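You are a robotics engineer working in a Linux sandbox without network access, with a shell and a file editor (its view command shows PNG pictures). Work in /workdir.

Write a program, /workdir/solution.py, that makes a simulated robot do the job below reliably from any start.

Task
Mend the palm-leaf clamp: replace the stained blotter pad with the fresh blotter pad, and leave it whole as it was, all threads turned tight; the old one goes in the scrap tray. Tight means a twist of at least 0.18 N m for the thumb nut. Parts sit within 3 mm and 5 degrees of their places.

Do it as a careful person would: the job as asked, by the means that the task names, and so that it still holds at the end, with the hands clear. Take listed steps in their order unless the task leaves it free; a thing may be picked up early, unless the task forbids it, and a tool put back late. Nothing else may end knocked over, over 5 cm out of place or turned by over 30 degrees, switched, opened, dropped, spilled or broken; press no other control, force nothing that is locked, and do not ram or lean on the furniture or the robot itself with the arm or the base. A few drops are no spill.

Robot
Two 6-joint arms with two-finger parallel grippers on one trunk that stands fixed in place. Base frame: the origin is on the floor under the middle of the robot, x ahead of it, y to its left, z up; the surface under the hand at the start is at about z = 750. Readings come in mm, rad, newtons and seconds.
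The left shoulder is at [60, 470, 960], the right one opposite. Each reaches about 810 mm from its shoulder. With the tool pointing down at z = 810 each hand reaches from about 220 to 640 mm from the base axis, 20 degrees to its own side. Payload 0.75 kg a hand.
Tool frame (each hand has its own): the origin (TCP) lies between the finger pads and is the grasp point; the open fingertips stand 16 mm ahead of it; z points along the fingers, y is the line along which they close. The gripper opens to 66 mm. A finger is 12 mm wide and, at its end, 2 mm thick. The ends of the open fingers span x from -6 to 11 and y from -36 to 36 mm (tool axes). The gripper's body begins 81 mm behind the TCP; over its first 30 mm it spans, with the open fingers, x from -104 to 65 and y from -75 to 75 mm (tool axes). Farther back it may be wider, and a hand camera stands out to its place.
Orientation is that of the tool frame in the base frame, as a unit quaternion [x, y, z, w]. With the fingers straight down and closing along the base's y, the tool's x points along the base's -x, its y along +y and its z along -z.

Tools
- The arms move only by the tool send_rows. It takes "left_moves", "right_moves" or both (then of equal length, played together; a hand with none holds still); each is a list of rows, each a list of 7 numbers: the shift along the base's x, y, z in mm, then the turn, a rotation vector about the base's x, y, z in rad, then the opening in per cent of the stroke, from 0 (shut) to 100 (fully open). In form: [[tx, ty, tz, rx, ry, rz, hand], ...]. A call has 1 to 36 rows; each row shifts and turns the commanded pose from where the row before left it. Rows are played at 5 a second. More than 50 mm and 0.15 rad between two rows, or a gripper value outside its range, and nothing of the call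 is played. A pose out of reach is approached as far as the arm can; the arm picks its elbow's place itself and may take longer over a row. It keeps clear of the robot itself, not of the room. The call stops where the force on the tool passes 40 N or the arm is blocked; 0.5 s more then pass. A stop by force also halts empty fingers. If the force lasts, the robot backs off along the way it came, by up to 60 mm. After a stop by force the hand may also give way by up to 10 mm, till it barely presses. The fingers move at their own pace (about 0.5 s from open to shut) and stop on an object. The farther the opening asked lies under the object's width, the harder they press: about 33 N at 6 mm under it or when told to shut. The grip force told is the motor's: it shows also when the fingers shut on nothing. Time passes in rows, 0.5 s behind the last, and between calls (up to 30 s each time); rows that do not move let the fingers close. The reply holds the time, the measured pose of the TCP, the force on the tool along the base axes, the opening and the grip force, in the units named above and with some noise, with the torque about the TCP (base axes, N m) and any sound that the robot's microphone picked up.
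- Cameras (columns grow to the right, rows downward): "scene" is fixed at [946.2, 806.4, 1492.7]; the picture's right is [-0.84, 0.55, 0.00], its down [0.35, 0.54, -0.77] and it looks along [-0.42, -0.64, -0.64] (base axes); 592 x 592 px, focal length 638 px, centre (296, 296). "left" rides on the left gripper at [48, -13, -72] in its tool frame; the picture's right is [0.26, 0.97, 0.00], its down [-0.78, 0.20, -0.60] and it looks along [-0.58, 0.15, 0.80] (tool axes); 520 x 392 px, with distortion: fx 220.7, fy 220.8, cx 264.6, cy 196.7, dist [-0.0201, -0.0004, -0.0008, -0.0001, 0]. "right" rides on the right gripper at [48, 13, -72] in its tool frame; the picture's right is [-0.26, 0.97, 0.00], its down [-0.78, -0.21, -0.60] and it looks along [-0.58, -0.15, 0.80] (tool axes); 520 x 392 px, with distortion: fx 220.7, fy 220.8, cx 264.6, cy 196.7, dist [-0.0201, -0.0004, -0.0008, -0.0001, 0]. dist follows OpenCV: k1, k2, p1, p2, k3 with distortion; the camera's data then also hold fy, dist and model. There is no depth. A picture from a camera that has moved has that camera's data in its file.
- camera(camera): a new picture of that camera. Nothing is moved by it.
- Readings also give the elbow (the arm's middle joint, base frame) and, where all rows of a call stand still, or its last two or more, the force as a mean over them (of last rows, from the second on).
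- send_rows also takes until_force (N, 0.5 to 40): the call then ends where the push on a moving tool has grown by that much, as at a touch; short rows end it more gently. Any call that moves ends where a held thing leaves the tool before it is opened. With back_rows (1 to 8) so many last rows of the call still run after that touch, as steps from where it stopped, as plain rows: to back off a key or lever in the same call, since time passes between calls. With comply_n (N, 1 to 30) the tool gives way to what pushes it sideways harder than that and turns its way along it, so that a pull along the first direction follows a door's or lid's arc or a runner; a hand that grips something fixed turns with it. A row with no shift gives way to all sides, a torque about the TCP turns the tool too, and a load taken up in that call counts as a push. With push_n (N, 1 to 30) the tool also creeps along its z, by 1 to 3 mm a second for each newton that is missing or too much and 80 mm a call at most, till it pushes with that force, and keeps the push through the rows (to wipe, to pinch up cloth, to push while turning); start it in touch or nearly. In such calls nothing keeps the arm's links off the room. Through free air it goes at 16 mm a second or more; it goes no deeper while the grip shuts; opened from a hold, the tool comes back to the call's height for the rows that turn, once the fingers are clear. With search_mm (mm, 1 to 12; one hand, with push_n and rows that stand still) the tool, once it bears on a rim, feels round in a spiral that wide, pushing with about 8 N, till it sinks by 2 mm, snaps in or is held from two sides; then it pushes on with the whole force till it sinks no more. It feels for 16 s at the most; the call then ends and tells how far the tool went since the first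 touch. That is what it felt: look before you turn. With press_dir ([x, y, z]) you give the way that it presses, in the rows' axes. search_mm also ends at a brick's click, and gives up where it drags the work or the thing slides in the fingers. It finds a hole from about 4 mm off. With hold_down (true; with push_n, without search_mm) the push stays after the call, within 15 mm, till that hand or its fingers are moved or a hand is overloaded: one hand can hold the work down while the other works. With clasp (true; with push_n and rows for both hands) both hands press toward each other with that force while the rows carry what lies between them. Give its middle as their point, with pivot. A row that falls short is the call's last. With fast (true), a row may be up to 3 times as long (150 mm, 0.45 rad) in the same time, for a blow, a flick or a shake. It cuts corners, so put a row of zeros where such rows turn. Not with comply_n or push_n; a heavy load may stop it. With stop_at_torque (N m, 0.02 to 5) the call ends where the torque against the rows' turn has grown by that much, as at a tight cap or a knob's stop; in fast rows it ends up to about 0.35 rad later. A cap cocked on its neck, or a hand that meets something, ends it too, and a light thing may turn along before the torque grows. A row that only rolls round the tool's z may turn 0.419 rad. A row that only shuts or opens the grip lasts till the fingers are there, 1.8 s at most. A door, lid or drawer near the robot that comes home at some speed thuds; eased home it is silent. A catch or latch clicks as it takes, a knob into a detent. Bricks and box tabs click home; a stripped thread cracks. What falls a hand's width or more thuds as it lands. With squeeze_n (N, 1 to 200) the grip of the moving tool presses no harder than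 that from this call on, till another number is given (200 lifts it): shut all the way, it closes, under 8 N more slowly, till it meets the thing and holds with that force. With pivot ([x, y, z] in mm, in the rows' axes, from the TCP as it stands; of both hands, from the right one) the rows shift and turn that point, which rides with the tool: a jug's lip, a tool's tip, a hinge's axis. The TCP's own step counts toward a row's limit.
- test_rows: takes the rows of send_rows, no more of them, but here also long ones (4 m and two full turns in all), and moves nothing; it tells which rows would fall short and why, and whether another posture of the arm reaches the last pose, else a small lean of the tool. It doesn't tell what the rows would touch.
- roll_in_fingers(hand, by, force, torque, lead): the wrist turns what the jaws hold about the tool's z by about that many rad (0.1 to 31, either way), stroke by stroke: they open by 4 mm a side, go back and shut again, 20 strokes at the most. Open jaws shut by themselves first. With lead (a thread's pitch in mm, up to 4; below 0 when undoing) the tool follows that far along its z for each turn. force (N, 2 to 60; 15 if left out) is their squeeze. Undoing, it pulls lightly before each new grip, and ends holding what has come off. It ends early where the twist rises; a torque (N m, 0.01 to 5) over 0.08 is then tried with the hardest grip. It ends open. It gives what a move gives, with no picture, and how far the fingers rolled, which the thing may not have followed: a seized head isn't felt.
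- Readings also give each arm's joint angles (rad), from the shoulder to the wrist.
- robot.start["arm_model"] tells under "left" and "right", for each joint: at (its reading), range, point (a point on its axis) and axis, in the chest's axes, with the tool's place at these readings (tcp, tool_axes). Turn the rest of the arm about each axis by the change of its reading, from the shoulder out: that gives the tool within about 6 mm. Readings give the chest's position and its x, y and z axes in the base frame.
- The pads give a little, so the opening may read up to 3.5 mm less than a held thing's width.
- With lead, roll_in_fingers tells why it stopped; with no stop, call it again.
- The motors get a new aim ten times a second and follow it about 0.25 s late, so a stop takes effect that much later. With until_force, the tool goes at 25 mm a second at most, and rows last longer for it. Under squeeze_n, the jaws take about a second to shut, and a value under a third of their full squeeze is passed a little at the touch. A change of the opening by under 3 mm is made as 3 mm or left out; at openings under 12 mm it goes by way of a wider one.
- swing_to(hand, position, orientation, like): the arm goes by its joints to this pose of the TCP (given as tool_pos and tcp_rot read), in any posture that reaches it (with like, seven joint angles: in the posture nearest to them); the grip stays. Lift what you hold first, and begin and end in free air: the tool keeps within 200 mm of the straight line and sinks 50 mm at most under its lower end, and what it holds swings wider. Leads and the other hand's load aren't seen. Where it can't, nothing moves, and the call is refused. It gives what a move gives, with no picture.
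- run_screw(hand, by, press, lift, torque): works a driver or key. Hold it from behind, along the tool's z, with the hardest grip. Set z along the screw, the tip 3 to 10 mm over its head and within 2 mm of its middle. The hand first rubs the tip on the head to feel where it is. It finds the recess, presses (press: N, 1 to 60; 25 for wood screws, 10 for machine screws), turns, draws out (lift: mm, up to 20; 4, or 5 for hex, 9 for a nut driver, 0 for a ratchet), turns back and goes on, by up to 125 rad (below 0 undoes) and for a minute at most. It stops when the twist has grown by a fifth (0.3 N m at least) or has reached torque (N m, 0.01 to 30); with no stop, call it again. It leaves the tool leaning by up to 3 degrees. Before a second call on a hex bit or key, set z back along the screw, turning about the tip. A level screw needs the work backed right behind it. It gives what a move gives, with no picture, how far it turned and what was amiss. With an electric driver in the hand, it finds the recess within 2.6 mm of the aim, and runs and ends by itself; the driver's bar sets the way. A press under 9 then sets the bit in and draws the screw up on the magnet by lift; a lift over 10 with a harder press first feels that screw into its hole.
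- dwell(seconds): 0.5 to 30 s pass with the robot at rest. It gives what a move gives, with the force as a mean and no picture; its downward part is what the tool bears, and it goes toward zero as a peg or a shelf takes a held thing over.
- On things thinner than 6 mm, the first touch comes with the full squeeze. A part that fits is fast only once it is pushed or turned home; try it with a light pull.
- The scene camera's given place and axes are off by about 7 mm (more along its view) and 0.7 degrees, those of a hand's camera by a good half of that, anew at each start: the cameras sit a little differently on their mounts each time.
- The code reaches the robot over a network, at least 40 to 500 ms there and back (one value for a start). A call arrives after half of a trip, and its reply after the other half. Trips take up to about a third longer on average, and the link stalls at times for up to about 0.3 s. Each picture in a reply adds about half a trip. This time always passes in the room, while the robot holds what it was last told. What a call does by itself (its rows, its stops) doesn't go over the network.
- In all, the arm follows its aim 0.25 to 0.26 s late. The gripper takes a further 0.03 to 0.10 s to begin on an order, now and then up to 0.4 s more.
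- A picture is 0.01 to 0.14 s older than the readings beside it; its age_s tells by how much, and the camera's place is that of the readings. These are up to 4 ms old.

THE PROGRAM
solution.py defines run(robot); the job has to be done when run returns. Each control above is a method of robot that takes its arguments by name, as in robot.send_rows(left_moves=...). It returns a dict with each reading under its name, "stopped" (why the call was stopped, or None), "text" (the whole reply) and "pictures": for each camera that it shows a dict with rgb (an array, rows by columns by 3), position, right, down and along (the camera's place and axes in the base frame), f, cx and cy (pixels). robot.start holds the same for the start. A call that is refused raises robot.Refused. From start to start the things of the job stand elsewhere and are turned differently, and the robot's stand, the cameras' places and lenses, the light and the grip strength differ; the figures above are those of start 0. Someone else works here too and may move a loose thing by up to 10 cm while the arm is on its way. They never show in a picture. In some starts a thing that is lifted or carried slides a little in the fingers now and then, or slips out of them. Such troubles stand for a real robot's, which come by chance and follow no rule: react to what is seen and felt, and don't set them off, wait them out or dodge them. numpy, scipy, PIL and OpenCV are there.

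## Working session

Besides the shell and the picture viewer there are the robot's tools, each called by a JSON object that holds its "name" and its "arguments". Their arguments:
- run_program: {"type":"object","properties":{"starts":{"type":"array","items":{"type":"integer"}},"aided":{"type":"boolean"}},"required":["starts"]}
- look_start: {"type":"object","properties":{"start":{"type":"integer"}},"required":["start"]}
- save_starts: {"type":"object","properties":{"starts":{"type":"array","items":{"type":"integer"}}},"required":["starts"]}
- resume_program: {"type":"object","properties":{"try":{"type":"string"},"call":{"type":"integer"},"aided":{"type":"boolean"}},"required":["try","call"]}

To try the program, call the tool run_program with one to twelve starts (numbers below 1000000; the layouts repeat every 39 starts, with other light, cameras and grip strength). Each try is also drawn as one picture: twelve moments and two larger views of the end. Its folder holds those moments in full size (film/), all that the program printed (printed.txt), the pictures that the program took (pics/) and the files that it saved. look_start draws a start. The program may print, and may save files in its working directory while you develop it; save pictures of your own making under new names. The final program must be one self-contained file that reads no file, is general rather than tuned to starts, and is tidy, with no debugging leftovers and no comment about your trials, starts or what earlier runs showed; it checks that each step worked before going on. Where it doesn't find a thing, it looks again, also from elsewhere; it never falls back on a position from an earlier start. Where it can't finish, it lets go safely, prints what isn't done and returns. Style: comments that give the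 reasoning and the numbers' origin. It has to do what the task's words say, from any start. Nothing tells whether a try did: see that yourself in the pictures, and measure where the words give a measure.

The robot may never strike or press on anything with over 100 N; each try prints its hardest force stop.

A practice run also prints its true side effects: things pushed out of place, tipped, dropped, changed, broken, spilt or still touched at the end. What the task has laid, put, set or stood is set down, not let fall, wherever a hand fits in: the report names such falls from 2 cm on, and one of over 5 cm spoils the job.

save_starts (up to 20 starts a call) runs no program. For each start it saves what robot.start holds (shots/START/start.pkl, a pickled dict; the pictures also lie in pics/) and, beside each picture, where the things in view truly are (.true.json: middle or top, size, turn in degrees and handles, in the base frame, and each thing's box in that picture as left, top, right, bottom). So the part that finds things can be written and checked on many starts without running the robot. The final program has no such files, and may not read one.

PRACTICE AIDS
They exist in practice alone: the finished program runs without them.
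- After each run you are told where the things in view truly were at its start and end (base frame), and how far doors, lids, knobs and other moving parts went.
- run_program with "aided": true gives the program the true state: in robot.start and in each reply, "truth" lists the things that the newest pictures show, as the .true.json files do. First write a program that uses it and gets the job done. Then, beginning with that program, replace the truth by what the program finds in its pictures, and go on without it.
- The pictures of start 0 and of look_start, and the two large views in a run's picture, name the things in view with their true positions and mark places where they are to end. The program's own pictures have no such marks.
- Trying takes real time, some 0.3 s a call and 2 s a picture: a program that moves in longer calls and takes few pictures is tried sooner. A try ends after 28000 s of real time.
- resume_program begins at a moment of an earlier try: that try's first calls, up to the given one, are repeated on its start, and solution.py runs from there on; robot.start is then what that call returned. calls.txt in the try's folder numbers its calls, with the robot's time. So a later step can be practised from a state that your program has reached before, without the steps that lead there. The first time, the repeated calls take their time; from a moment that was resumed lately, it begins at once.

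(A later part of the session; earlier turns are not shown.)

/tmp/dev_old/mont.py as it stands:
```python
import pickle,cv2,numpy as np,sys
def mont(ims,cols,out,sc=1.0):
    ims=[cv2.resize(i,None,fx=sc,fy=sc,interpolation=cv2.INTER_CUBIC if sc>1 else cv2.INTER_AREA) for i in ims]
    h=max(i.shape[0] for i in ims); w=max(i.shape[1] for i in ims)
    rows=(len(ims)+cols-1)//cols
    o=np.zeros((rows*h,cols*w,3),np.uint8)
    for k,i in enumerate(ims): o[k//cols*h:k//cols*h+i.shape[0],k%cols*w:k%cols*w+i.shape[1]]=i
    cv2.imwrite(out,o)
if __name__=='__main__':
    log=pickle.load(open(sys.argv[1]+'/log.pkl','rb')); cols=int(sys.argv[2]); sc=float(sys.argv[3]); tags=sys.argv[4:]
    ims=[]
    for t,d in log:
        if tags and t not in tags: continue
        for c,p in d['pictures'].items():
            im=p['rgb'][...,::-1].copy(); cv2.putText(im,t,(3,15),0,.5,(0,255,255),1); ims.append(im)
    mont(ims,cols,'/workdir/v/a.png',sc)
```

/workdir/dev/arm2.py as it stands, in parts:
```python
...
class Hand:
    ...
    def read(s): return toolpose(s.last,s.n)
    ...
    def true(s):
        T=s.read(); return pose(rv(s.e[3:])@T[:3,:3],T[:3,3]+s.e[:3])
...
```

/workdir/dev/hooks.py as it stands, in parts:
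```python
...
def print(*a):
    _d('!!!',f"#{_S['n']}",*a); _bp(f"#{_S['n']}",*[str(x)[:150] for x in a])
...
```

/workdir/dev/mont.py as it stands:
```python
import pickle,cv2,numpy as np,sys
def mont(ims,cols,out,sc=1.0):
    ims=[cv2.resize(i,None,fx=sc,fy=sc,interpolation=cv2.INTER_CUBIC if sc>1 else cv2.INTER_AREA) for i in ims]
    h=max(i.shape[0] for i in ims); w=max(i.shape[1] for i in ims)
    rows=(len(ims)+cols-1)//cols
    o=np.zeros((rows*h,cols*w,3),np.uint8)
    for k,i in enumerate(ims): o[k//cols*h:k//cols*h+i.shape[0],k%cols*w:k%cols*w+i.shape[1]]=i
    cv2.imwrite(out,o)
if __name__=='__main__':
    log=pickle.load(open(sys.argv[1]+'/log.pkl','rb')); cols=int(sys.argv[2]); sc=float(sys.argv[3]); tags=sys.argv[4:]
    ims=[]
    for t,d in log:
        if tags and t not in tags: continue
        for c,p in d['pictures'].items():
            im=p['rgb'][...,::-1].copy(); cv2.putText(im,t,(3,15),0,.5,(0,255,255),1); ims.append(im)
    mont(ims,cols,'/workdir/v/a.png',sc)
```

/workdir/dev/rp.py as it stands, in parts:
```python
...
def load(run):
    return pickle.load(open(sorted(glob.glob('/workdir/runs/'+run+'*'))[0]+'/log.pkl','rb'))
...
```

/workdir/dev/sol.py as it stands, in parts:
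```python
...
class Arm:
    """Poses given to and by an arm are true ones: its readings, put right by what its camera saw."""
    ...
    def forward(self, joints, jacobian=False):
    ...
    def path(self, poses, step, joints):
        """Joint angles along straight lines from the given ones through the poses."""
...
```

```bash
cd /workdir && grep -n 'pull True' runs/027_start22/dbg.txt; n=$(grep -n 'pull True' runs/027_start22/dbg.txt | tail -1 | cut -d: -f1); sed -n "$((n-9)),$((n+14))p" runs/027_start22/dbg.txt | cut -c1-170; echo; n=$(grep -n '#113 ' runs/027_start4/dbg.txt | head -1 | cut -d: -f1); sed -n "$((n)),$((n+44))p" runs/027_start4/dbg.txt | cut -c1-130
```

```text
102:     pull True [-0.3 -0.3  4.2] grip 26.6
174:     pull True [-0.2 -0.5  4.4] grip 26.3
602:     pull True [-1.4 -0.6  7. ] grip 27.7
  #609 hold right nut [(1.0, 0)] OK gap 25.1 moved [-0.   0.4  0.4] [ 0.1 -0.  -0. ] at [ 298.2 -139.   787.5] tilt [0.  0.1] true [300.0, -141.0, 788.0] -158.0 1
     #610 move r [410. -97. 885.] miss [-0.4  0.9 -0.8] [ 0.4 -0.1  0.2] F [-0.3, -0.5, 2.1] r 526
  #611 hold right nut [(1.0, 0)] OK gap 25.1 moved [0.1 0.2 0.2] [0. 0. 0.] at [410.  -96.2 870.2] tilt [-0.  -0.3] true [413.0, -100.0, 869.0] -68.0 1
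     #612 down r [410. -97. 870.] miss [ 0.6  0.7 -0.4] [ 0.  -0.1  0.1] F [-2.8, -3.0, -0.4] r 522
     #613 down r [410. -97. 870.] miss [-0.3  0.2  1. ] [ 0.  -0.1  0.1] F [-4.2, -4.9, -1.2] r 522
     #614 down* r [410. -97. 861.] miss [0.7 1.1 3.3] [ 0.4 -0.2  0.1] F [1.9, 0.7, 4.0] r 521
     #615 sweep [1.5 0.1 4. ] [ 0.3 -0.1  0.3] F [0.0, -0.1, 2.7] Mz -0.04 gap 25.1
     #616 move* r [412. -97. 872.] miss [-1.  -1.  -4.2] [-0.4  0.5 -0.2] F [1.1, 1.7, -6.4] r 524
     #617 move* r [412. -97. 876.] miss [-1.4 -0.6 -4. ] [-0.5  0.6  0.2] F [0.8, 2.7, -5.8] r 525
     pull True [-1.4 -0.6  7. ] grip 27.7
     #618 move r [410. -97. 885.] miss [ 0.5  1.2 -0.5] [ 0.2  0.1 -0.1] F [0.8, 0.7, 2.2] r 526
  #619 hold right nut [(1.0, 1)] OK gap 25.1 moved [ 0.1  1.4 -2.3] [-0.7  0.   0. ] at [409.3 -95.8 868.2] tilt [-0.6 -0.2] true [413.0, -99.0, 869.0] -69.0 4
     #620 down r [411. -97. 872.] miss [-0.3 -0.3 -0.2] [-0.1  0.2  0.1] F [-4.7, -4.1, -0.8] r 524
     #621 down* r [411. -97. 864.] miss [0.7 0.4 2.2] [ 0.2 -0.2 -0. ] F [3.0, 1.6, 3.8] r 522
     #622 sweep [-0.8  0.9  1.3] [-0.1  0.2  0.3] F [-4.8, -3.2, 2.4] Mz 0.07 gap 25.1
     #623 move* r [408. -96. 872.] miss [-4.3 -0.5 -6.7] [-0.7  0.6  0.1] F [-5.4, -4.4, -17.9] r 523
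     #624 move* r [408. -96. 865.] miss [-4.1 -0.5  0.2] [-0.6  0.6  0.3] F [-1.7, -1.0, 1.2] r 522
     pull False [-4.2 -0.6  0.2] grip 27.7
     #627 sweep [-0.6  1.8  2.1] [ 0.1 -0.2 -0.1] F [0.2, 0.0, 0.8] Mz 0.02 gap 49.0
  #628 see r right nut   [(1.0, 0)] OK [405.4 -96.4 841.5] 91.5 true [406.0, -100.0, 850.0] 111.0 0 err [ 0.89 -0.1  -0.2  -0.83 -0.29 -3.96] 0.1s
     #629 down r [405. -96. 863.] miss [-0.7 -0.3  1.4] [-0.1 -0.1 -0.1] F [-7.1, -6.9, -0.6] r 519
  #630 see r right nut   [(1.0, 0)] OK [405.6 -96.4 841.4] 91.5 true [406.0, -100.0, 850.0] 111.0 0 err [ 0.89 -0.11 -0.2  -0.83 -0.29 -3.96] 0.1s
     #631 grip right nut gap 25.1 force 29.5 moved [0.3 0.  0.4]
#631 t=1154.2 tighten ['right', 'right nut']

     #113 move l [311. 217. 818.] miss [ 1.3 -1.   2.9] [-0.4 -0.2  0. ] F [-0.3, -0.3, -6.1] r 359
  #115 see l left nut   [(1.0, 0)] OK [309.7 219.5 751.3] 0.2 true [309.0, 223.0, 758.0] 171.0 0 err [ 0.65 -0.27  0.17 -0.45 -1.1
=== #115 t=168.5 STEP take the right nut off
#115 t=168.5 unscrew ['left', 'right nut']
     #116 move l [409.  46. 910.] miss [ 0.4  1.  -0.3] [0.2 0.  0.2] F [-9.3, 11.2, -1.2] r 568
  #117 see l right nut   [(1.0, 0)] OK [407.7  47.8 837.9] 89.6 true [409.0, 51.0, 845.0] -89.0 0 err [ 0.65 -0.25  0.17 -0.46 -1.
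     #118 down l [408.  48. 866.] miss [-1.1  0.8 -0. ] [0.  0.2 0.2] F [-1.3, 0.4, -0.6] r 556
  #119 see l right nut   [(1.0, 0)] OK [407.5  47.7 837.6] 89.6 true [409.0, 51.0, 845.0] -89.0 0 err [ 0.65 -0.24  0.16 -0.47 -1.
     #120 down l [407.  48. 860.] miss [ 0.   0.2 -2.6] [ 0.   0.  -0.2] F [4.5, -7.0, 0.4] r 555
  #121 see l right nut   [(1.0, 0)] OK [407.3  47.7 837.7] 89.6 true [409.0, 51.0, 845.0] -89.0 0 err [ 0.66 -0.22  0.16 -0.48 -1.
     #122 grip right nut gap 26.9 force 32.8 moved [-0.  -0.2 -0.1]
     #123 sweep [ 0.7  0.1 -2.4] [-0.1  0.  -0.3] F [1.7, -1.1, -2.6] Mz -0.02 gap 26.9
     #125 sweep [ 0.8  1.1 -0.9] [0.3 0.1 0.3] F [3.5, -4.0, -0.5] Mz 0.01 gap 49.9
  #126 see l right nut   [(1.0, 0)] OK [406.1  47.8 838.1] 89.6 true [408.0, 51.0, 845.0] 91.0 0 err [ 0.66 -0.21  0.15 -0.49 -1.1
     #127 down l [406.  48. 860.] miss [ 1.2  0.  -0. ] [0.2 0.  0. ] F [-7.3, 8.7, -1.2] r 554
  #128 see l right nut   [(1.0, 0)] OK [405.8  47.8 837.9] 89.6 true [408.0, 51.0, 845.0] 91.0 0 err [ 0.66 -0.21  0.15 -0.51 -1.1
     #129 down l [406.  48. 860.] miss [ 0.3 -0.7  0.9] [-0.1  0.   0.2] F [-4.5, 5.5, -0.2] r 554
  #130 see l right nut   [(1.0, 0)] OK [406.   47.7 837.7] 89.6 true [408.0, 51.0, 845.0] 91.0 0 err [ 0.66 -0.21  0.15 -0.52 -1.1
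     #131 grip right nut gap 26.9 force 32.7 moved [0.3 0.6 0.2]
     #132 sweep [ 2.4 -0.1  1.3] [-0.3 -0.4 -0.7] F [5.3, -5.0, 2.3] Mz -0.03 gap 26.9
     #134 sweep [1.2 0.2 0.1] [-0.2 -0.2  0.3] F [0.8, -2.1, -0.4] Mz -0.02 gap 49.9
  #135 see l right nut   [(1.0, 0)] OK [406.   47.8 838.6] 89.6 true [408.0, 51.0, 846.0] -92.0 0 err [ 0.67 -0.2   0.14 -0.53 -1.
     #136 grip right nut gap 26.9 force 33.3 moved [-0.2 -0.1  0.1]
     #137 sweep [ 1.4 -0.2 -0. ] [-0.2 -0.3 -0.6] F [-5.5, 7.8, -1.2] Mz 0.0 gap 26.9
     #139 sweep [ 0.1 -0.3 -1.4] [-0.2 -0.   0.1] F [3.1, -3.1, -0.8] Mz 0.03 gap 49.9
  #140 see l right nut   [(1.0, 0)] OK [406.   47.8 838.8] 89.6 true [408.0, 51.0, 846.0] 88.0 0 err [ 0.67 -0.2   0.14 -0.53 -1.1
     #141 grip right nut gap 26.9 force 32.9 moved [-0.5  0.3  0.2]
     #142 sweep [ 1.6  0.4 -0.9] [-0.2 -0.3 -0.4] F [-2.1, 1.1, -0.3] Mz -0.06 gap 26.9
     #144 sweep [ 0.7  0.2 -0. ] [ 0.1 -0.   0.2] F [-3.5, 3.4, -1.6] Mz 0.0 gap 49.9
  #145 see l right nut   [(1.0, 0)] OK [404.9  48.  839.4] 89.6 true [407.0, 51.0, 847.0] -94.0 0 err [ 0.67 -0.19  0.14 -0.54 -1.
     #146 down l [405.  48. 861.] miss [ 1.  -0.1 -1.3] [-0.  -0.1  0.1] F [4.6, -5.8, 0.0] r 554
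  #147 see l right nut   [(1.0, 0)] OK [405.   47.7 839.3] 89.6 true [407.0, 51.0, 847.0] -94.0 0 err [ 0.68 -0.19  0.14 -0.55 -1.
     #148 grip right nut gap 26.9 force 32.9 moved [-0.8  0.  -0.6]
     #149 sweep [ 0.6  0.1 -1.3] [-0.  -0.2 -0.3] F [-6.6, 8.1, -7.3] Mz 0.0 gap 26.9
     #151 sweep [-0.   0.7 -1.2] [ 0.2  0.2 -0.1] F [6.4, -6.5, 0.6] Mz -0.03 gap 49.9
  #152 see l right nut   [(1.0, 0)] OK [403.6  47.8 839.8] 89.6 true [405.0, 51.0, 847.0] 85.0 0 err [ 0.68 -0.19  0.14 -0.56 -1.1
     #153 down l [404.  48. 862.] miss [-1.2 -1.2  1.6] [-0.3  0.1 -0.2] F [1.5, -0.4, 1.1] r 553
  #154 see l right nut   [(1.0, 0)] OK [403.5  47.9 839.8] 89.6 true [405.0, 51.0, 847.0] 85.0 0 err [ 0.68 -0.19  0.14 -0.57 -1.1
     #155 down l [403.  48. 862.] miss [-0.5 -1.1  0.7] [-0.1  0.1 -0.2] F [-3.2, 3.5, 0.3] r 553
  #156 see l right nut   [(1.0, 0)] OK [403.6  47.9 839.8] 89.6 true [405.0, 51.0, 847.0] 85.0 0 err [ 0.68 -0.18  0.14 -0.58 -1.1
     #157 down l [404.  48. 862.] miss [ 0.2  1.2 -2.7] [ 0.1  0.1 -0.2] F [3.7, -4.2, -0.3] r 553
  #158 see l right nut   [(1.0, 0)] OK [403.3  48.  839.7] 89.6 true [405.0, 51.0, 847.0] 85.0 0 err [ 0.68 -0.18  0.14 -0.59 -1.1
     #159 grip right nut gap 26.9 force 32.7 moved [-0.5 -0.9  0.2]
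     #160 sweep [ 0.9  0.3 -1.6] [ 0.1 -0.1 -0.2] F [-6.0, 7.4, -7.2] Mz 0.01 gap 26.7
     #162 sweep [ 0.5  0.6 -1.4] [0.2 0.2 0.2] F [0.7, -1.0, -1.1] Mz 0.01 gap 49.7
```

```bash
cd /workdir && cat > dev/an10.py <<'E'
import sys,glob,pickle,types; sys.path.insert(0,'/workdir/dev')
from sol import *
np.set_printoptions(precision=3,suppress=True,linewidth=200)
for d in sorted(glob.glob('/workdir/runs/027*')):
    n=int(d.split('start')[1]); r=types.SimpleNamespace(start=pickle.load(open(f'/workdir/shots/{n}/start.pkl','rb')))
    a=Arm(r,'left'); A=[];b=[]
    for e in pickle.load(open(d+'/lag.pkl','rb')):
        if e['arm']!='left' or e['adrift']: continue
        T,J=a.forward(e['end'],True); J=J.copy(); J[:3]/=1000; Ji=np.linalg.inv(J.T)[:3]
        dq=e['end']-e['cmd']
        A.append(np.c_[Ji*dq,Ji,(Ji*e['lever'])[:,1:3]]); b.append(e['F'])
    A=np.vstack(A); b=np.concatenate(b); x=np.linalg.lstsq(A,b,rcond=None)[0]
    print(n,x[:6].round(0),x[6:].round(2),(A@x-b).std().round(2),b.std().round(2))
K=np.array([43,265,227,10,37,10.])
E
python dev/an10.py
```

```text
0 [  12.   70.   39. 1274.   -7.  -22.] [-3.12  1.21  1.91 -0.89  2.07  3.05  4.33  1.62] 3.34 4.0
1 [  22.   56.    4. 1155.   23.  -10.] [ 5.31 -0.13  0.52 -7.93  0.5  -5.37  3.59  2.83] 3.33 3.82
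11 [  15.   63.   65. -124.  -77.  -11.] [ 2.44 -1.13 -1.25 -4.07 -0.71 -2.43  4.2   4.39] 2.95 3.61
12 [ 11.  52.  41. 339. -35.  -9.] [-1.87  0.23  0.51 -1.33  0.88  1.91  3.52  2.04] 3.7 4.26
14 [27. 67. 38. 23. -6.  4.] [ 2.52 -0.06  0.53 -2.47  0.73 -2.6   3.66 -0.19] 2.99 4.23
22 [ 76.  31.   9. 243. -86. -43.] [-5.93 13.63 14.47 20.28 14.6   4.37  6.05  9.44] 4.29 5.02
29 [  14.   92.   72. -784.   24.    3.] [  4.29  -9.19  -8.54 -11.59  -8.08  -4.54   3.48   2.85] 2.6 3.57
30 [  18.  105.   87. -518.   10.   18.] [ 2.13 -4.21 -3.5  -5.45 -2.91 -2.29  5.14  3.6 ] 2.09 3.28
4 [ 19.  82.  42. 359.  56.  -7.] [ 2.87 -1.94 -1.05 -3.11 -0.86 -2.82  3.68  0.64] 2.64 3.37
9 [ 27.  70.  55. -38. -62.  -9.] [ 1.19 -0.31  0.04 -1.63  0.57 -1.21  3.59  1.82] 3.59 4.26
```

```bash
cd /workdir
tail -42 runs/027_start14/dbg.txt | cut -c1-220 | head -22; for s in 11:335 11:446 30:255 30:368 4:571; do f=runs/027_start${s%:*}/dbg.txt; n=$(grep -n "!!! #${s#*:} " $f | cut -d: -f1); echo "--- $s"; sed -n "$((n-4)),$((n+9))p" $f | grep -v 'STOP\|!!!\|recover\|empty_hands\|look_for' | cut -c1-330; done
```

```text
  File "solution.py", line 1762, in attempt
    _d(f"=== #{_S['n']} t={_S.get('t')} STEP",self.steps[0][0]); _pk.dump((self,_S['n'],False),open(f"ck_{_S['n']}.pkl",'wb')); _att(self,step,*things)
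                                                                                                                                ~~~~^^^^^^^^^^^^^^^^^^^
  File "solution.py", line 1650, in attempt
    self.recover()
    ~~~~~~~~~~~~^^
  File "solution.py", line 1753, in g
    r=f(self,*a,**k)
  File "solution.py", line 1626, in recover
    self.find_again(thing)
    ~~~~~~~~~~~~~~~^^^^^^^
  File "solution.py", line 1753, in g
    r=f(self,*a,**k)
  File "solution.py", line 1583, in find_again
    self.look_for(thing)
    ~~~~~~~~~~~~~^^^^^^^
  File "solution.py", line 1753, in g
    r=f(self,*a,**k)
  File "solution.py", line 1574, in look_for
    if not arm.locate(thing, 130, np.pi / 2):
           ~~~~~~~~~~^^^^^^^^^^^^^^^^^^^^^^^
  File "solution.py", line 1706, in locate
--- 11:335
     #333 down l [510. 180. 809.] miss [-0.4  0.7  0.8] [-0.2 -0.1 -0. ] F [-9.3, 5.9, -0.2] r 537
     #334 grip stained pad gap 49.2 force 32.9 moved [0.5 0.5 0.3]
     #335 move* l [510. 182. 880.] miss [  0.1  -0.1 -12.6] [0.2 0.4 0.3] F [1.1, -0.5, 0.7] r 547
     #338 move l [511. 181. 927.] miss [ 3.5 -1.1  6.2] [-0.5 -1.   0.2] F [2.1, -0.8, -5.5] r 560
#338 t=576.7 find_again ['stained pad']
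  #339 see l stained pad  askew [(0.96, 5)] OK [510.9 161.3 788.4] 89.5 true [511.0, 165.0, 793.0] -90.0 0 err [ 1.49  0.24 -0.44 -1.97 -1.25  0.78] 0.6s
   TRUTH [('blotter pad', [509.0, 165.0, 770.0], -90.0, 0), ('dark leaf bundle', [509.0, 165.0, 781.0], -90.0, 0), ('fresh blotter pad', [614.0, -194.0, 755.0], -84.0, 0), ('pale leaf bundle', [340.0, 266.0, 782.0], -89.0, 0), ('blotter pad', [340.0, 265.0, 771.0], -89.0, 0), ('clamp board', [341.0, 264.0, 758.0], -89.0, 0), ('t
#339 t=576.7 take_plate ['left', 'stained pad']
     #340 move l [514. 180. 943.] miss [ 3.2 -2.4  8.1] [-0.7 -0.6 -0.1] F [3.0, -1.7, -4.1] r 565
--- 11:446
  #445 hold pale bundle [(1.0, 0)] OK gap 49.2 moved [-1.  0. -0.] [0.1 0.1 0.1] at [341.8 261.1 797.7] tilt [0.3 0.3] true [339.0, 266.0, 798.0] -89.0 0
#445 t=756.2 put_on_posts ['left', 'pale bundle']
     #446 move l [510. 179. 880.] miss [-155.7    1.8  -25.9] [-0.2  0.3  0.8] F [-1.0, 1.3, -0.4] r 549
     #449 move l [354. 181. 914.] miss [ 3.3 -2.   7.5] [-0.6 -0.7 -0.1] F [3.2, -2.5, -3.8] r 440
#449 t=763.0 find_again ['pale bundle']
  #450 see l pale bundle  askew [(0.62, 5), (0.93, 2)] OK [341.2 197.7 778. ] 90.4 true [341.0, 200.0, 782.0] -89.0 0 err [ 1.65  0.34 -0.49 -1.81 -1.31  0.81] 0.9s
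   TRUTH [('blotter pad', [509.0, 165.0, 770.0], -90.0, 0), ('dark leaf bundle', [509.0, 165.0, 781.0], -90.0, 0), ('fresh blotter pad', [510.0, 166.0, 793.0], -90.0, 0), ('pale leaf bundle', [341.0, 200.0, 782.0], -89.0, 0), ('blotter pad', [340.0, 265.0, 771.0], -89.0, 0), ('clamp board', [341.0, 264.0, 758.0], -89.0, 0), ('th
#450 t=763.0 take_plate ['left', 'pale bundle']
     #451 move l [358. 178. 931.] miss [ 2.2 -1.8  6.3] [-0.6 -0.7  0.1] F [0.8, -0.5, -5.5] r 447
--- 30:255
     #253 down l [398. 182. 809.] miss [-1.2  0.3  0.7] [-0.1  0.2 -0. ] F [-3.3, 2.7, 0.7] r 447
     #254 grip stained pad gap 49.3 force 32.5 moved [1.5 0.7 0.5]
     #255 move* l [399. 183. 880.] miss [  0.2   0.7 -21.5] [ 0.2  0.4 -0.1] F [-2.9, 2.0, -0.5] r 460
     #258 move l [399. 183. 918.] miss [ 2.4 -2.2  5.3] [-0.7 -0.8 -0. ] F [1.2, -1.8, -4.7] r 472
#258 t=405.5 find_again ['stained pad']
  #259 see l stained pad  askew [(0.95, 3)] OK [398.8 163.4 788.3] 89.8 true [409.0, 168.0, 793.0] -90.0 0 err [ 0.65  0.15 -0.4   0.17  2.02  0.38] 0.5s
   TRUTH [('blotter pad', [407.0, 167.0, 770.0], -90.0, 0), ('dark leaf bundle', [407.0, 167.0, 781.0], -90.0, 0), ('fresh blotter pad', [514.0, -31.0, 755.0], -82.0, 0), ('pale leaf bundle', [245.0, 224.0, 782.0], -90.0, 0), ('blotter pad', [246.0, 225.0, 771.0], -90.0, 0), ('clamp board', [246.0, 225.0, 758.0], -90.0, 0), ('th
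#259 t=405.5 take_plate ['left', 'stained pad']
     #260 move l [401. 181. 934.] miss [ 2.2 -2.1  5.6] [-0.7 -0.8 -0. ] F [1.0, -1.6, -4.5] r 477
--- 30:368
     #366 down l [236. 240. 798.] miss [-0.4  1.3  0.9] [ 0.1  0.1 -0.2] F [-3.4, 3.9, -0.4] r 292
     #367 grip pale bundle gap 49.3 force 33.5 moved [ 0.1 -0.1 -0. ]
     #368 move* l [236. 242. 814.] miss [ 0.1 -0.9  0.5] [-0.3 -0.1  0.2] F [1.5, -2.7, 0.3] r 293
     #371 move l [236. 241. 874.] miss [ 1.9 -2.8  4.3] [-0.5 -0.5 -0.2] F [0.5, -1.4, -5.0] r 310
#371 t=597.2 find_again ['pale bundle']
  #372 see l pale bundle  askew [(1.0, 0)] OK [234.6 220.3 776.6] 89.9 true [244.0, 223.0, 782.0] -90.0 0 err [ 0.68  0.1  -0.35  0.2   1.97  0.37] 0.6s
   TRUTH [('blotter pad', [407.0, 167.0, 770.0], -90.0, 0), ('dark leaf bundle', [407.0, 167.0, 781.0], -90.0, 0), ('fresh blotter pad', [409.0, 167.0, 793.0], -91.0, 0), ('pale leaf bundle', [244.0, 223.0, 782.0], -90.0, 0), ('blotter pad', [246.0, 225.0, 771.0], -90.0, 0), ('clamp board', [246.0, 225.0, 758.0], -90.0, 0), ('th
#372 t=597.2 take_plate ['left', 'pale bundle']
     #373 move l [238. 239. 888.] miss [ 1.4 -1.8  3.4] [-0.7 -0.5  0.1] F [0.4, -1.0, -6.4] r 316
--- 4:571
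  #569 see l right nut   [(1.0, 0)] OK [305.5 273.5 750. ] -0.4 true [304.0, 278.0, 758.0] 157.0 0 err [ 0.74 -0.27  0.09 -0.27 -1.14 -1.4 ] 0.1s
     #570 grip right nut gap 25.1 force 27.6 moved [-0.2  0.1 -0. ]
     #571 move* l [305. 274. 896.] miss [   0.8   -0.3 -102.5] [ 0. -0.  0.] F [1.8, -0.8, -0.1] r 341
     #574 move l [306. 274. 853.] miss [ 3.  -1.8  5.7] [-0.6 -0.9 -0. ] F [-0.2, -0.2, -5.7] r 327
#574 t=889.3 find_again ['right nut']
  #575 see l right nut  askew [(1.0, 0)] OK [304.1 275.1 751.1] -0.4 true [303.0, 280.0, 758.0] 159.0 0 err [ 0.74 -0.27  0.08 -0.27 -1.14 -1.4 ] 0.1s
   TRUTH [('blotter pad', [400.0, 118.0, 770.0], -90.0, 0), ('dark leaf bundle', [400.0, 118.0, 781.0], -90.0, 0), ('fresh blotter pad', [401.0, 117.0, 793.0], -90.0, 0), ('pale leaf bundle', [401.0, 117.0, 804.0], -90.0, 0), ('blotter pad', [401.0, 118.0, 816.0], -90.0, 0), ('clamp board', [401.0, 118.0, 829.0], -90.0, 0), ('th
#575 t=889.3 take_nut ['left', 'right nut']
     #576 move l [309. 272. 905.] miss [ 3.5 -2.5  6.6] [-0.5 -0.7  0. ] F [0.8, 0.8, -4.6] r 345
```

```bash
cd /workdir && n=$(grep -n "!!! #415 " runs/027_start14/dbg.txt | cut -d: -f1); sed -n "$((n-6)),$((n+7))p" runs/027_start14/dbg.txt | cut -c1-230; cat dev/pics.py; python dev/pics.py 027_start14 2 1 414 419; ls runs/027_start14
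```

```text
     #411 down l [287. 245. 810.] miss [-0.4 -0.4 -0.3] [0.  0.1 0. ] F [0.1, -0.9, 0.6] r 323
  #412 see l pale bundle   [(1.0, 0)] OK [287.9 225.2 776. ] 89.8 true [295.0, 229.0, 782.0] -90.0 0 err [ 0.61  0.17 -0.33  0.57  1.82  0.97] 0.1s
     #413 down l [288. 245. 798.] miss [ 0.9 -0.2 -0. ] [-0.2  0.1  0. ] F [2.6, -2.6, -0.2] r 322
     #414 grip pale bundle gap 49.3 force 32.4 moved [-0.1  0.1  0. ]
   STOP 415 stopped in row 4 (left hand): the held thing left the tool; the commanded pose is now the measured one
     #415 move* l [289. 245. 813.] miss [ 0.3 -0.5  1.9] [-0.2 -0.1  0.1] F [1.2, -1.1, 1.1] r 324
!!! #415 Trying again: the left arm was stopped (stopped in row 4 (left hand): the held thing left the tool; the commanded pose is now the measured one).
#415 t=808.5 recover []
#415 t=808.5 empty_hands []
     #418 move l [289. 245. 875.] miss [ 2.2 -2.8  5.1] [-0.9 -0.7 -0. ] F [0.1, -1.6, -5.5] r 340
#418 t=813.2 find_again ['pale bundle']
#418 t=813.2 look_for ['pale bundle']
Traceback (most recent call last):
  File "solution.py", line 1795, in run
"""pics.py RUN cols scale [call numbers...] -> v/a.png (pictures of a run, labelled by camera-call number)"""
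import sys,glob,cv2,re
sys.path.insert(0,'/workdir/dev')
from mont import mont
run=sorted(glob.glob('/workdir/runs/'+sys.argv[1]+'*'))[0]; cols=int(sys.argv[2]); sc=float(sys.argv[3]); want=[int(a) for a in sys.argv[4:]]
fs=[f for f in sorted(glob.glob(run+'/pics/*.png'),key=lambda f:int(f.split('/')[-1].split('_')[0])) if not f.split('/')[-1].startswith('000')]
calls=[int(l.split()[0]) for l in open(run+'/calls.txt') if l.strip().endswith('camera')]
calls=calls[len(calls)-len(fs):] if len(calls)>=len(fs) else calls
ims=[]
for c,f in zip(calls,fs):
    if want and c not in want: continue
    im=cv2.imread(f); cv2.putText(im,f'{c} {f.split("_")[-1][0]}',(3,18),0,.6,(0,255,255),2); ims.append(im)
mont(ims,cols,'/workdir/v/a.png',sc)
calls.txt
ck_0.pkl
ck_112.pkl
ck_259.pkl
ck_277.pkl
ck_296.pkl
ck_314.pkl
ck_35.pkl
ck_355.pkl
ck_403.pkl
ck_415.pkl
dbg.txt
film
film.png
lag.pkl
log.pkl
map.png
pics
printed.txt
solution.py
```

```bash
cd /workdir && for s in 1:268:278 11:270:280; do IFS=: read a b c <<<$s; f=runs/027_start$a/dbg.txt; n=$(grep -n "#$b " $f | head -1| cut -d: -f1); m=$(grep -n "#$c " $f | head -1| cut -d: -f1); sed -n "$n,${m}p" $f | cut -c1-150; echo; done; python - <<'E'
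import json,glob,numpy as np
for n in range(39):
    tr={}
    for f in glob.glob(f'shots/{n}/pics/*.true.json'): tr.update({t['name']:t for t in json.load(open(f))['things']})
    l=tr.get('leaflet'); b=tr['clamp bed']['centre']
    if not l: print(n,'-',end=' | '); continue
    a=np.radians(l['yaw']); c=np.array(l['centre'][:2])-b[:2]; s=l['size']
    k=c+np.array([[np.cos(a),-np.sin(a)],[np.sin(a),np.cos(a)]])@(s[0]/2,-s[1]/2)
    print(n,c,l['yaw'],k.round(),end=' | ')
print(s)
E
python - <<'E'
import cv2,glob,numpy as np
ims=[cv2.resize(cv2.imread(f),None,fx=.5,fy=.5)[::-1] for f in sorted(glob.glob('/workdir/runs/027*/map.png'))]
ims=[cv2.copyMakeBorder(i,2,2,2,2,0,value=(0,0,255)) for i in ims]
cv2.imwrite('/workdir/v/a.png',np.vstack([np.hstack(ims[:5]),np.hstack(ims[5:])]))
E
```

```text
  #268 hold right nut [(1.0, 0)] OK gap 25.1 moved [ 0.2  0.1 -0.4] [ 0.1 -0.   0. ] at [456.6  47.8 869.4] tilt [ 0.2 -0.2] true [459.0, 50.0, 870.0]
#268 t=457.2 set_down ['left']
     #269 move l [360. 266. 801.] miss [ 1.7 -0.3  0.9] [-0.5 -0.4  0. ] F [0.5, -1.5, 2.1] r 358
  #270 hold right nut [(1.0, 0)] OK gap 25.1 moved [-0.   0.   0.1] [-0.  -0.1 -0. ] at [361.8 264.6 786. ] tilt [-0.5  0.5] true [361.0, 268.0, 786.0
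     #271 down l [360. 266. 786.] miss [ 1.1 -1.   1.3] [-0.1 -0.2  0.4] F [1.1, -0.4, -1.6] r 357
     #272 down* l [360. 266. 772.] miss [-0.5 -0.8  0.6] [-0.1 -0.  -0.2] F [0.4, -0.7, 6.2] r 357
     #275 move l [360. 265. 818.] miss [ 1.8 -1.5  2.1] [-0.2 -0.4 -0. ] F [0.3, 0.1, -5.9] r 361
  #277 see l right nut   [(1.0, 0)] OK [359.4 265.2 750.3] 1.3 true [358.0, 268.0, 758.0] -158.0 0 err [ 0.47  0.19 -0.6  -0.45  0.46 -0.87] 0.1s
=== #277 t=473.0 STEP take the board off
#277 t=473.0 take_plate ['left', 'board']
     #278 move l [459. 132. 903.] miss [-0.9  3.3 -0.1] [ 0.  -0.1 -0.2] F [-8.4, 8.0, -0.7] r 541

  #270 hold right nut [(1.0, 0)] OK gap 25.2 moved [ 0.2 -0.9 -0. ] [0.1 0.  0. ] at [509.6  97.7 869.4] tilt [ 0.7 -0.5] true [509.0, 101.0, 870.0] -
#270 t=450.0 set_down ['left']
     #271 move l [410. 317. 800.] miss [ 1.1 -1.5  1. ] [-0.4 -0.1 -0.1] F [1.3, -0.4, 3.0] r 377
  #272 hold right nut [(1.0, 0)] OK gap 25.2 moved [0.  0.3 0.4] [ 0.  -0.2  0. ] at [411.1 313.7 786.5] tilt [-0.4  0.5] true [408.0, 318.0, 787.0] 1
     #273 down l [410. 317. 785.] miss [ 1.1 -0.2  1.5] [-0.1 -0.3  0.1] F [2.0, -0.3, -0.6] r 377
     #274 down* l [410. 317. 771.] miss [-0.  -1.6  0.5] [-0.2 -0.3 -0. ] F [2.9, -1.3, 0.4] r 376
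     #277 move l [410. 316. 817.] miss [0.6 1.  1.1] [ 0.2 -0.2  0.3] F [1.1, 0.1, -5.6] r 380
  #279 see l right nut   [(1.0, 0)] OK [408.8 316.5 749.8] -6.0 true [407.0, 318.0, 758.0] 156.0 0 err [ 1.51  0.13 -0.18 -2.34 -1.25  0.85] 0.1s
=== #279 t=468.4 STEP take the board off
#279 t=468.4 take_plate ['left', 'board']
     #280 move l [511. 181. 903.] miss [-0.6  0.2  0.2] [ 0. -0.  0.] F [-10.9, 6.3, -1.2] r 553

0 [ 18. 388.] -91.0 [-82. 180.] | 1 [  8. 386.] -96.0 [-110.  187.] | 2 [ 11. 393.] -95.0 [-103.  192.] | 3 - | 4 [  1. 396.] -86.0 [-81. 180.] | 5 [ -5. 404.] -89.0 [-98. 192.] | 6 [ 27. 408.] -90.0 [-69. 198.] | 7 [ 32. 398.] -95.0 [-82. 197.] | 8 [ 16. 396.] -84.0 [-58. 177.] | 9 [ 31. 376.] -90.0 [-65. 166.] | 10 [ -2. 394.] -99.0 [-130.  202.] | 11 [ 13. 380.] -92.0 [-91. 173.] | 12 [ 18. 397.] -94.0 [-93. 194.] | 13 [ 26. 395.] -85.0 [-52. 177.] | 14 - | 15 - | 16 [ 16. 388.] -94.0 [-95. 185.] | 17 [ 32. 374.] -88.0 [-57. 161.] | 18 [  1. 385.] -84.0 [-73. 166.] | 19 [ 34. 397.] -89.0 [-59. 185.] | 20 - | 21 [  8. 382.] -88.0 [-81. 169.] | 22 [ 15. 392.] -85.0 [-63. 174.] | 23 - | 24 - | 25 [  0. 375.] -88.0 [-89. 162.] | 26 [  0. 390.] -83.0 [-70. 170.] | 27 [ 32. 400.] -88.0 [-57. 187.] | 28 [ -7. 392.] -91.0 [-107.  184.] | 29 [  2. 397.] -83.0 [-68. 177.] | 30 [ 16. 387.] -83.0 [-54. 167.] | 31 - | 32 [  8. 388.] -81.0 [-54. 165.] | 33 [  7. 381.] -91.0 [-93. 173.] | 34 [ 32. 379.] -91.0 [-68. 171.] | 35 - | 36 [ 35. 383.] -93.0 [-72. 178.] | 37 [ 21. 398.] -94.0 [-90. 195.] | 38 - | [420.0, 193.0, 265.0]
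```

View /workdir/v/a.png

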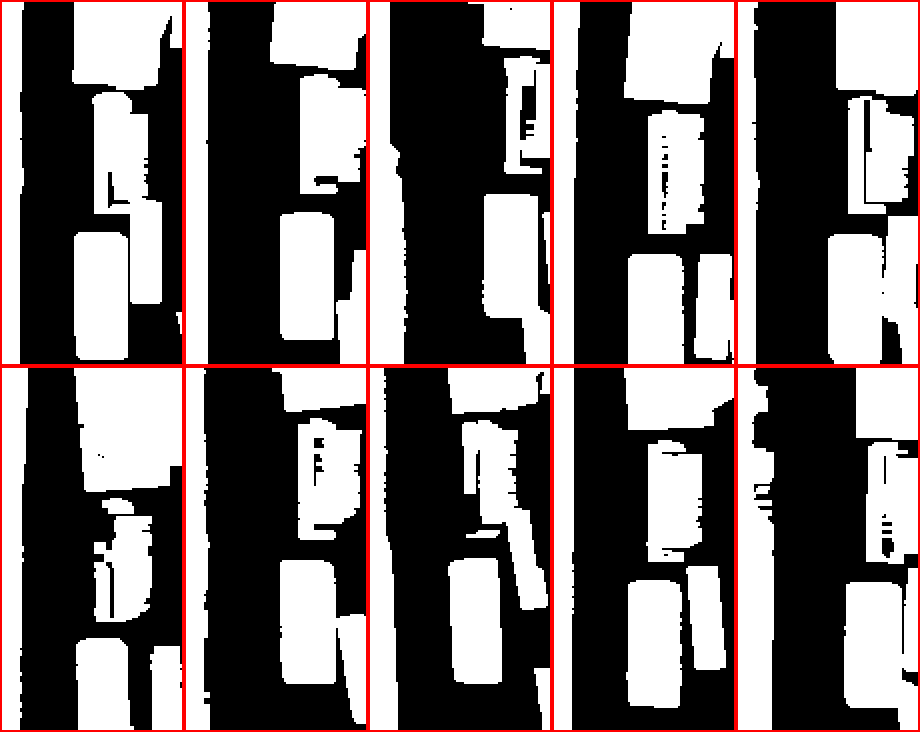

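```bash
cd /workdir && cat > dev/tq.py <<'E'
"""tq.py RUNPREFIX: last torque readings of each tightening, and the nut's true turn from its start on the thread (aided)."""
import sys,glob,re
for f in sorted(glob.glob(f'/workdir/runs/{sys.argv[1]}*/dbg.txt')):
    t=open(f).read()
    for part in t.split('STEP ')[1:]:
        if not part.startswith('screw'): continue
        head,_,tail=part.rpartition(' tighten ')
        y0=re.findall(r'hold \w+ nut.*true \[.*\] (\S+) \d+',head); y1=re.findall(r'see . \w+ nut.*true \[.*\] (\S+) \d+ err',tail)
        m=[float(a) for a,g in re.findall(r'sweep.*Mz (\S+) gap (\S+)',tail) if float(g)<30]
        s=sorted(m[:12])[len(m[:12])//2] if m else 0
        print(f.split('/')[-2],part[10:15],len(m),'base',s,'last',m[-6:],'beyond 5 turns',(float(y0[-1])-float(y1[-1]))%360 if y0 and y1 else '')
E
python dev/tq.py 027
```

```text
027_start0 left  30 base 0.05 last [0.06, 0.06, 0.06, 0.17, 0.38, 0.4] beyond 5 turns 126.0
027_start0 right 42 base 0.06 last [0.06, 0.04, 0.16, 0.15, 0.37, 0.4] beyond 5 turns 144.0
027_start1 left  30 base 0.02 last [0.01, 0.03, 0.01, 0.15, 0.36, 0.32] beyond 5 turns 124.0
027_start1 right 43 base 0.04 last [0.05, 0.12, 0.17, 0.29, 0.37, 0.42] beyond 5 turns 143.0
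027_start11 left  30 base 0.05 last [0.07, 0.09, 0.07, 0.16, 0.39, 0.38] beyond 5 turns 125.0
027_start11 right 42 base 0.06 last [0.06, 0.06, 0.16, 0.16, 0.37, 0.45] beyond 5 turns 141.0
027_start12 left  31 base 0.04 last [0.04, 0.04, 0.25, 0.28, 0.33, 0.37] beyond 5 turns 110.0
027_start12 right 30 base 0.04 last [0.03, 0.06, 0.08, 0.07, 0.34, 0.39] beyond 5 turns 131.0
027_start22 left  40 base 0.05 last [0.09, 0.07, 0.12, 0.27, 0.3, 0.31] beyond 5 turns 110.0
027_start22 right 32 base 0.02 last [0.03, 0.02, 0.06, 0.03, 0.3, 0.37] beyond 5 turns 252.0
027_start29 left  31 base 0.02 last [0.08, 0.09, 0.17, 0.26, 0.29, 0.31] beyond 5 turns 106.0
027_start29 right 30 base 0.04 last [0.03, 0.03, -0.01, 0.14, 0.36, 0.39] beyond 5 turns 136.0
027_start30 left  32 base 0.04 last [0.1, 0.22, 0.17, 0.23, 0.4, 0.37] beyond 5 turns 125.0
027_start30 right 30 base 0.06 last [0.08, 0.02, 0.04, 0.1, 0.44, 0.5] beyond 5 turns 154.0
027_start4 left  31 base 0.03 last [0.08, 0.06, 0.17, 0.29, 0.28, 0.3] beyond 5 turns 131.0
027_start4 right 30 base 0.04 last [0.04, 0.05, 0.03, 0.16, 0.3, 0.32] beyond 5 turns 129.0
027_start9 left  30 base 0.04 last [0.05, 0.05, 0.06, 0.19, 0.29, 0.3] beyond 5 turns 112.0
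027_start9 right 43 base 0.05 last [0.06, 0.15, 0.21, 0.29, 0.33, 0.35] beyond 5 turns 133.0
```

```bash
cd /workdir && cat > dev/an11.py <<'E'
import sys,glob,pickle,types; sys.path.insert(0,'/workdir/dev')
from sol import *
np.set_printoptions(precision=1,suppress=True,linewidth=200)
for d in sorted(glob.glob('/workdir/runs/02[57]*')):
    out=d[-11:]
    for arm in('left','right'):
        F=np.array([e['F'][2] for e in pickle.load(open(d+'/lag.pkl','rb')) if e['arm']==arm and e['noise']])
        if len(F)>10: out+=f"  {arm[0]} {np.percentile(F,[0,5,95,100])}"
    t=open(d+'/dbg.txt').read().split('\n')
    print(out,[ (l.split('miss')[1].split(']')[0].split()[-1].strip('['),l.split('F [')[1].split(']')[0].split()[-1]) for i,l in enumerate(t[:-1]) if 'pull True' in t[i+1]])
E
python dev/an11.py
```

```text
/025_start0  l [-6.1 -2.7  3.9  4. ] [('-1.2', '-6.1')]
/025_start1  l [-6.7 -5.8  2.9  3.7]  r [-5.8 -5.   3.5  3.9] [('-1.9', '-5.1'), ('2.7', '-2.4')]
025_start11  l [-6.3 -5.2  3.5  4.4]  r [-6.4 -5.9  3.   3.2] [('-3.3', '-6.0'), ('-1.3', '-6.3')]
025_start14  l [-6.1 -5.3  6.4 14.8] [('-3.4', '-6.6'), ('-0.6', '-4.6')]
025_start16  l [-6.9 -5.4  3.5  4.2]  r [-6.9 -5.8  3.7  4. ] [('-3.8', '-5.6'), ('-4.1', '-5.4')]
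/025_start2  l [-6.6 -5.   3.5  4. ]  r [-6.  -5.8  3.1  3.2] [('-2.4', '-3.4'), ('-7.2', '-6.6')]
025_start22  l [-5.8 -1.5  3.1  3.5]  r [-4.5 -4.2  3.   3.2] [('0.5', '-3.1'), ('-2.6', '-5.8')]
025_start30  l [-6.9 -5.3  3.6  4.7]  r [-7.1 -6.3  3.7  3.9] [('-0.6', '-6.5'), ('-4.2', '-6.4')]
/027_start0  l [-6.6 -5.9  3.5  4.2]  r [-7.6 -6.7  2.6  3.1] [('-1.', '-6.4'), ('-1.5', '-3.7')]
/027_start1  l [-6.1 -5.6  3.4 11.1]  r [-6.  -5.7  3.3  3.3] [('-1.2', '-4.5'), ('-0.1', '-1.9')]
027_start11  l [-6.5 -5.5  3.1  3.8]  r [-6.6 -6.   2.8  3.7] [('-2.9', '-5.5'), ('-1.', '-5.4')]
027_start12  l [-6.5 -5.3  3.6  4.3]  r [-7.  -5.8  3.7  4.3] [('-1.8', '-5.9'), ('-3.', '-5.7')]
027_start14  l [-7.8 -6.   3.1  3.6]  r [-6.9 -6.1  3.1  3.9] [('-3.1', '-6.6'), ('0.3', '-3.9')]
027_start22  l [-5.1 -4.9  3.4  4.3]  r [-6.5 -5.3  3.   4.1] [('-2.8', '-0.5'), ('-2.6', '-5.7'), ('-4.', '-5.8')]
027_start29  l [-6.9 -6.1  3.9  4.5]  r [-7.3 -5.9  3.6  3.7] [('-0.9', '-5.4'), ('-5.4', '-6.2')]
027_start30  l [-7.4 -5.9  3.5  4.4]  r [-7.4 -5.7  3.5  3.9] [('-1.1', '-5.9'), ('-3.4', '-4.8')]
/027_start4  l [-6.7 -5.4  3.5  4.1]  r [-8.1 -6.5  3.5  4. ] [('-0.4', '-6.1'), ('-3.4', '-4.3')]
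/027_start9  l [-6.1 -5.3  3.1  3.6]  r [-6.3 -5.   3.6  3.7] [('0.7', '-2.3'), ('-4.8', '-5.0')]
```

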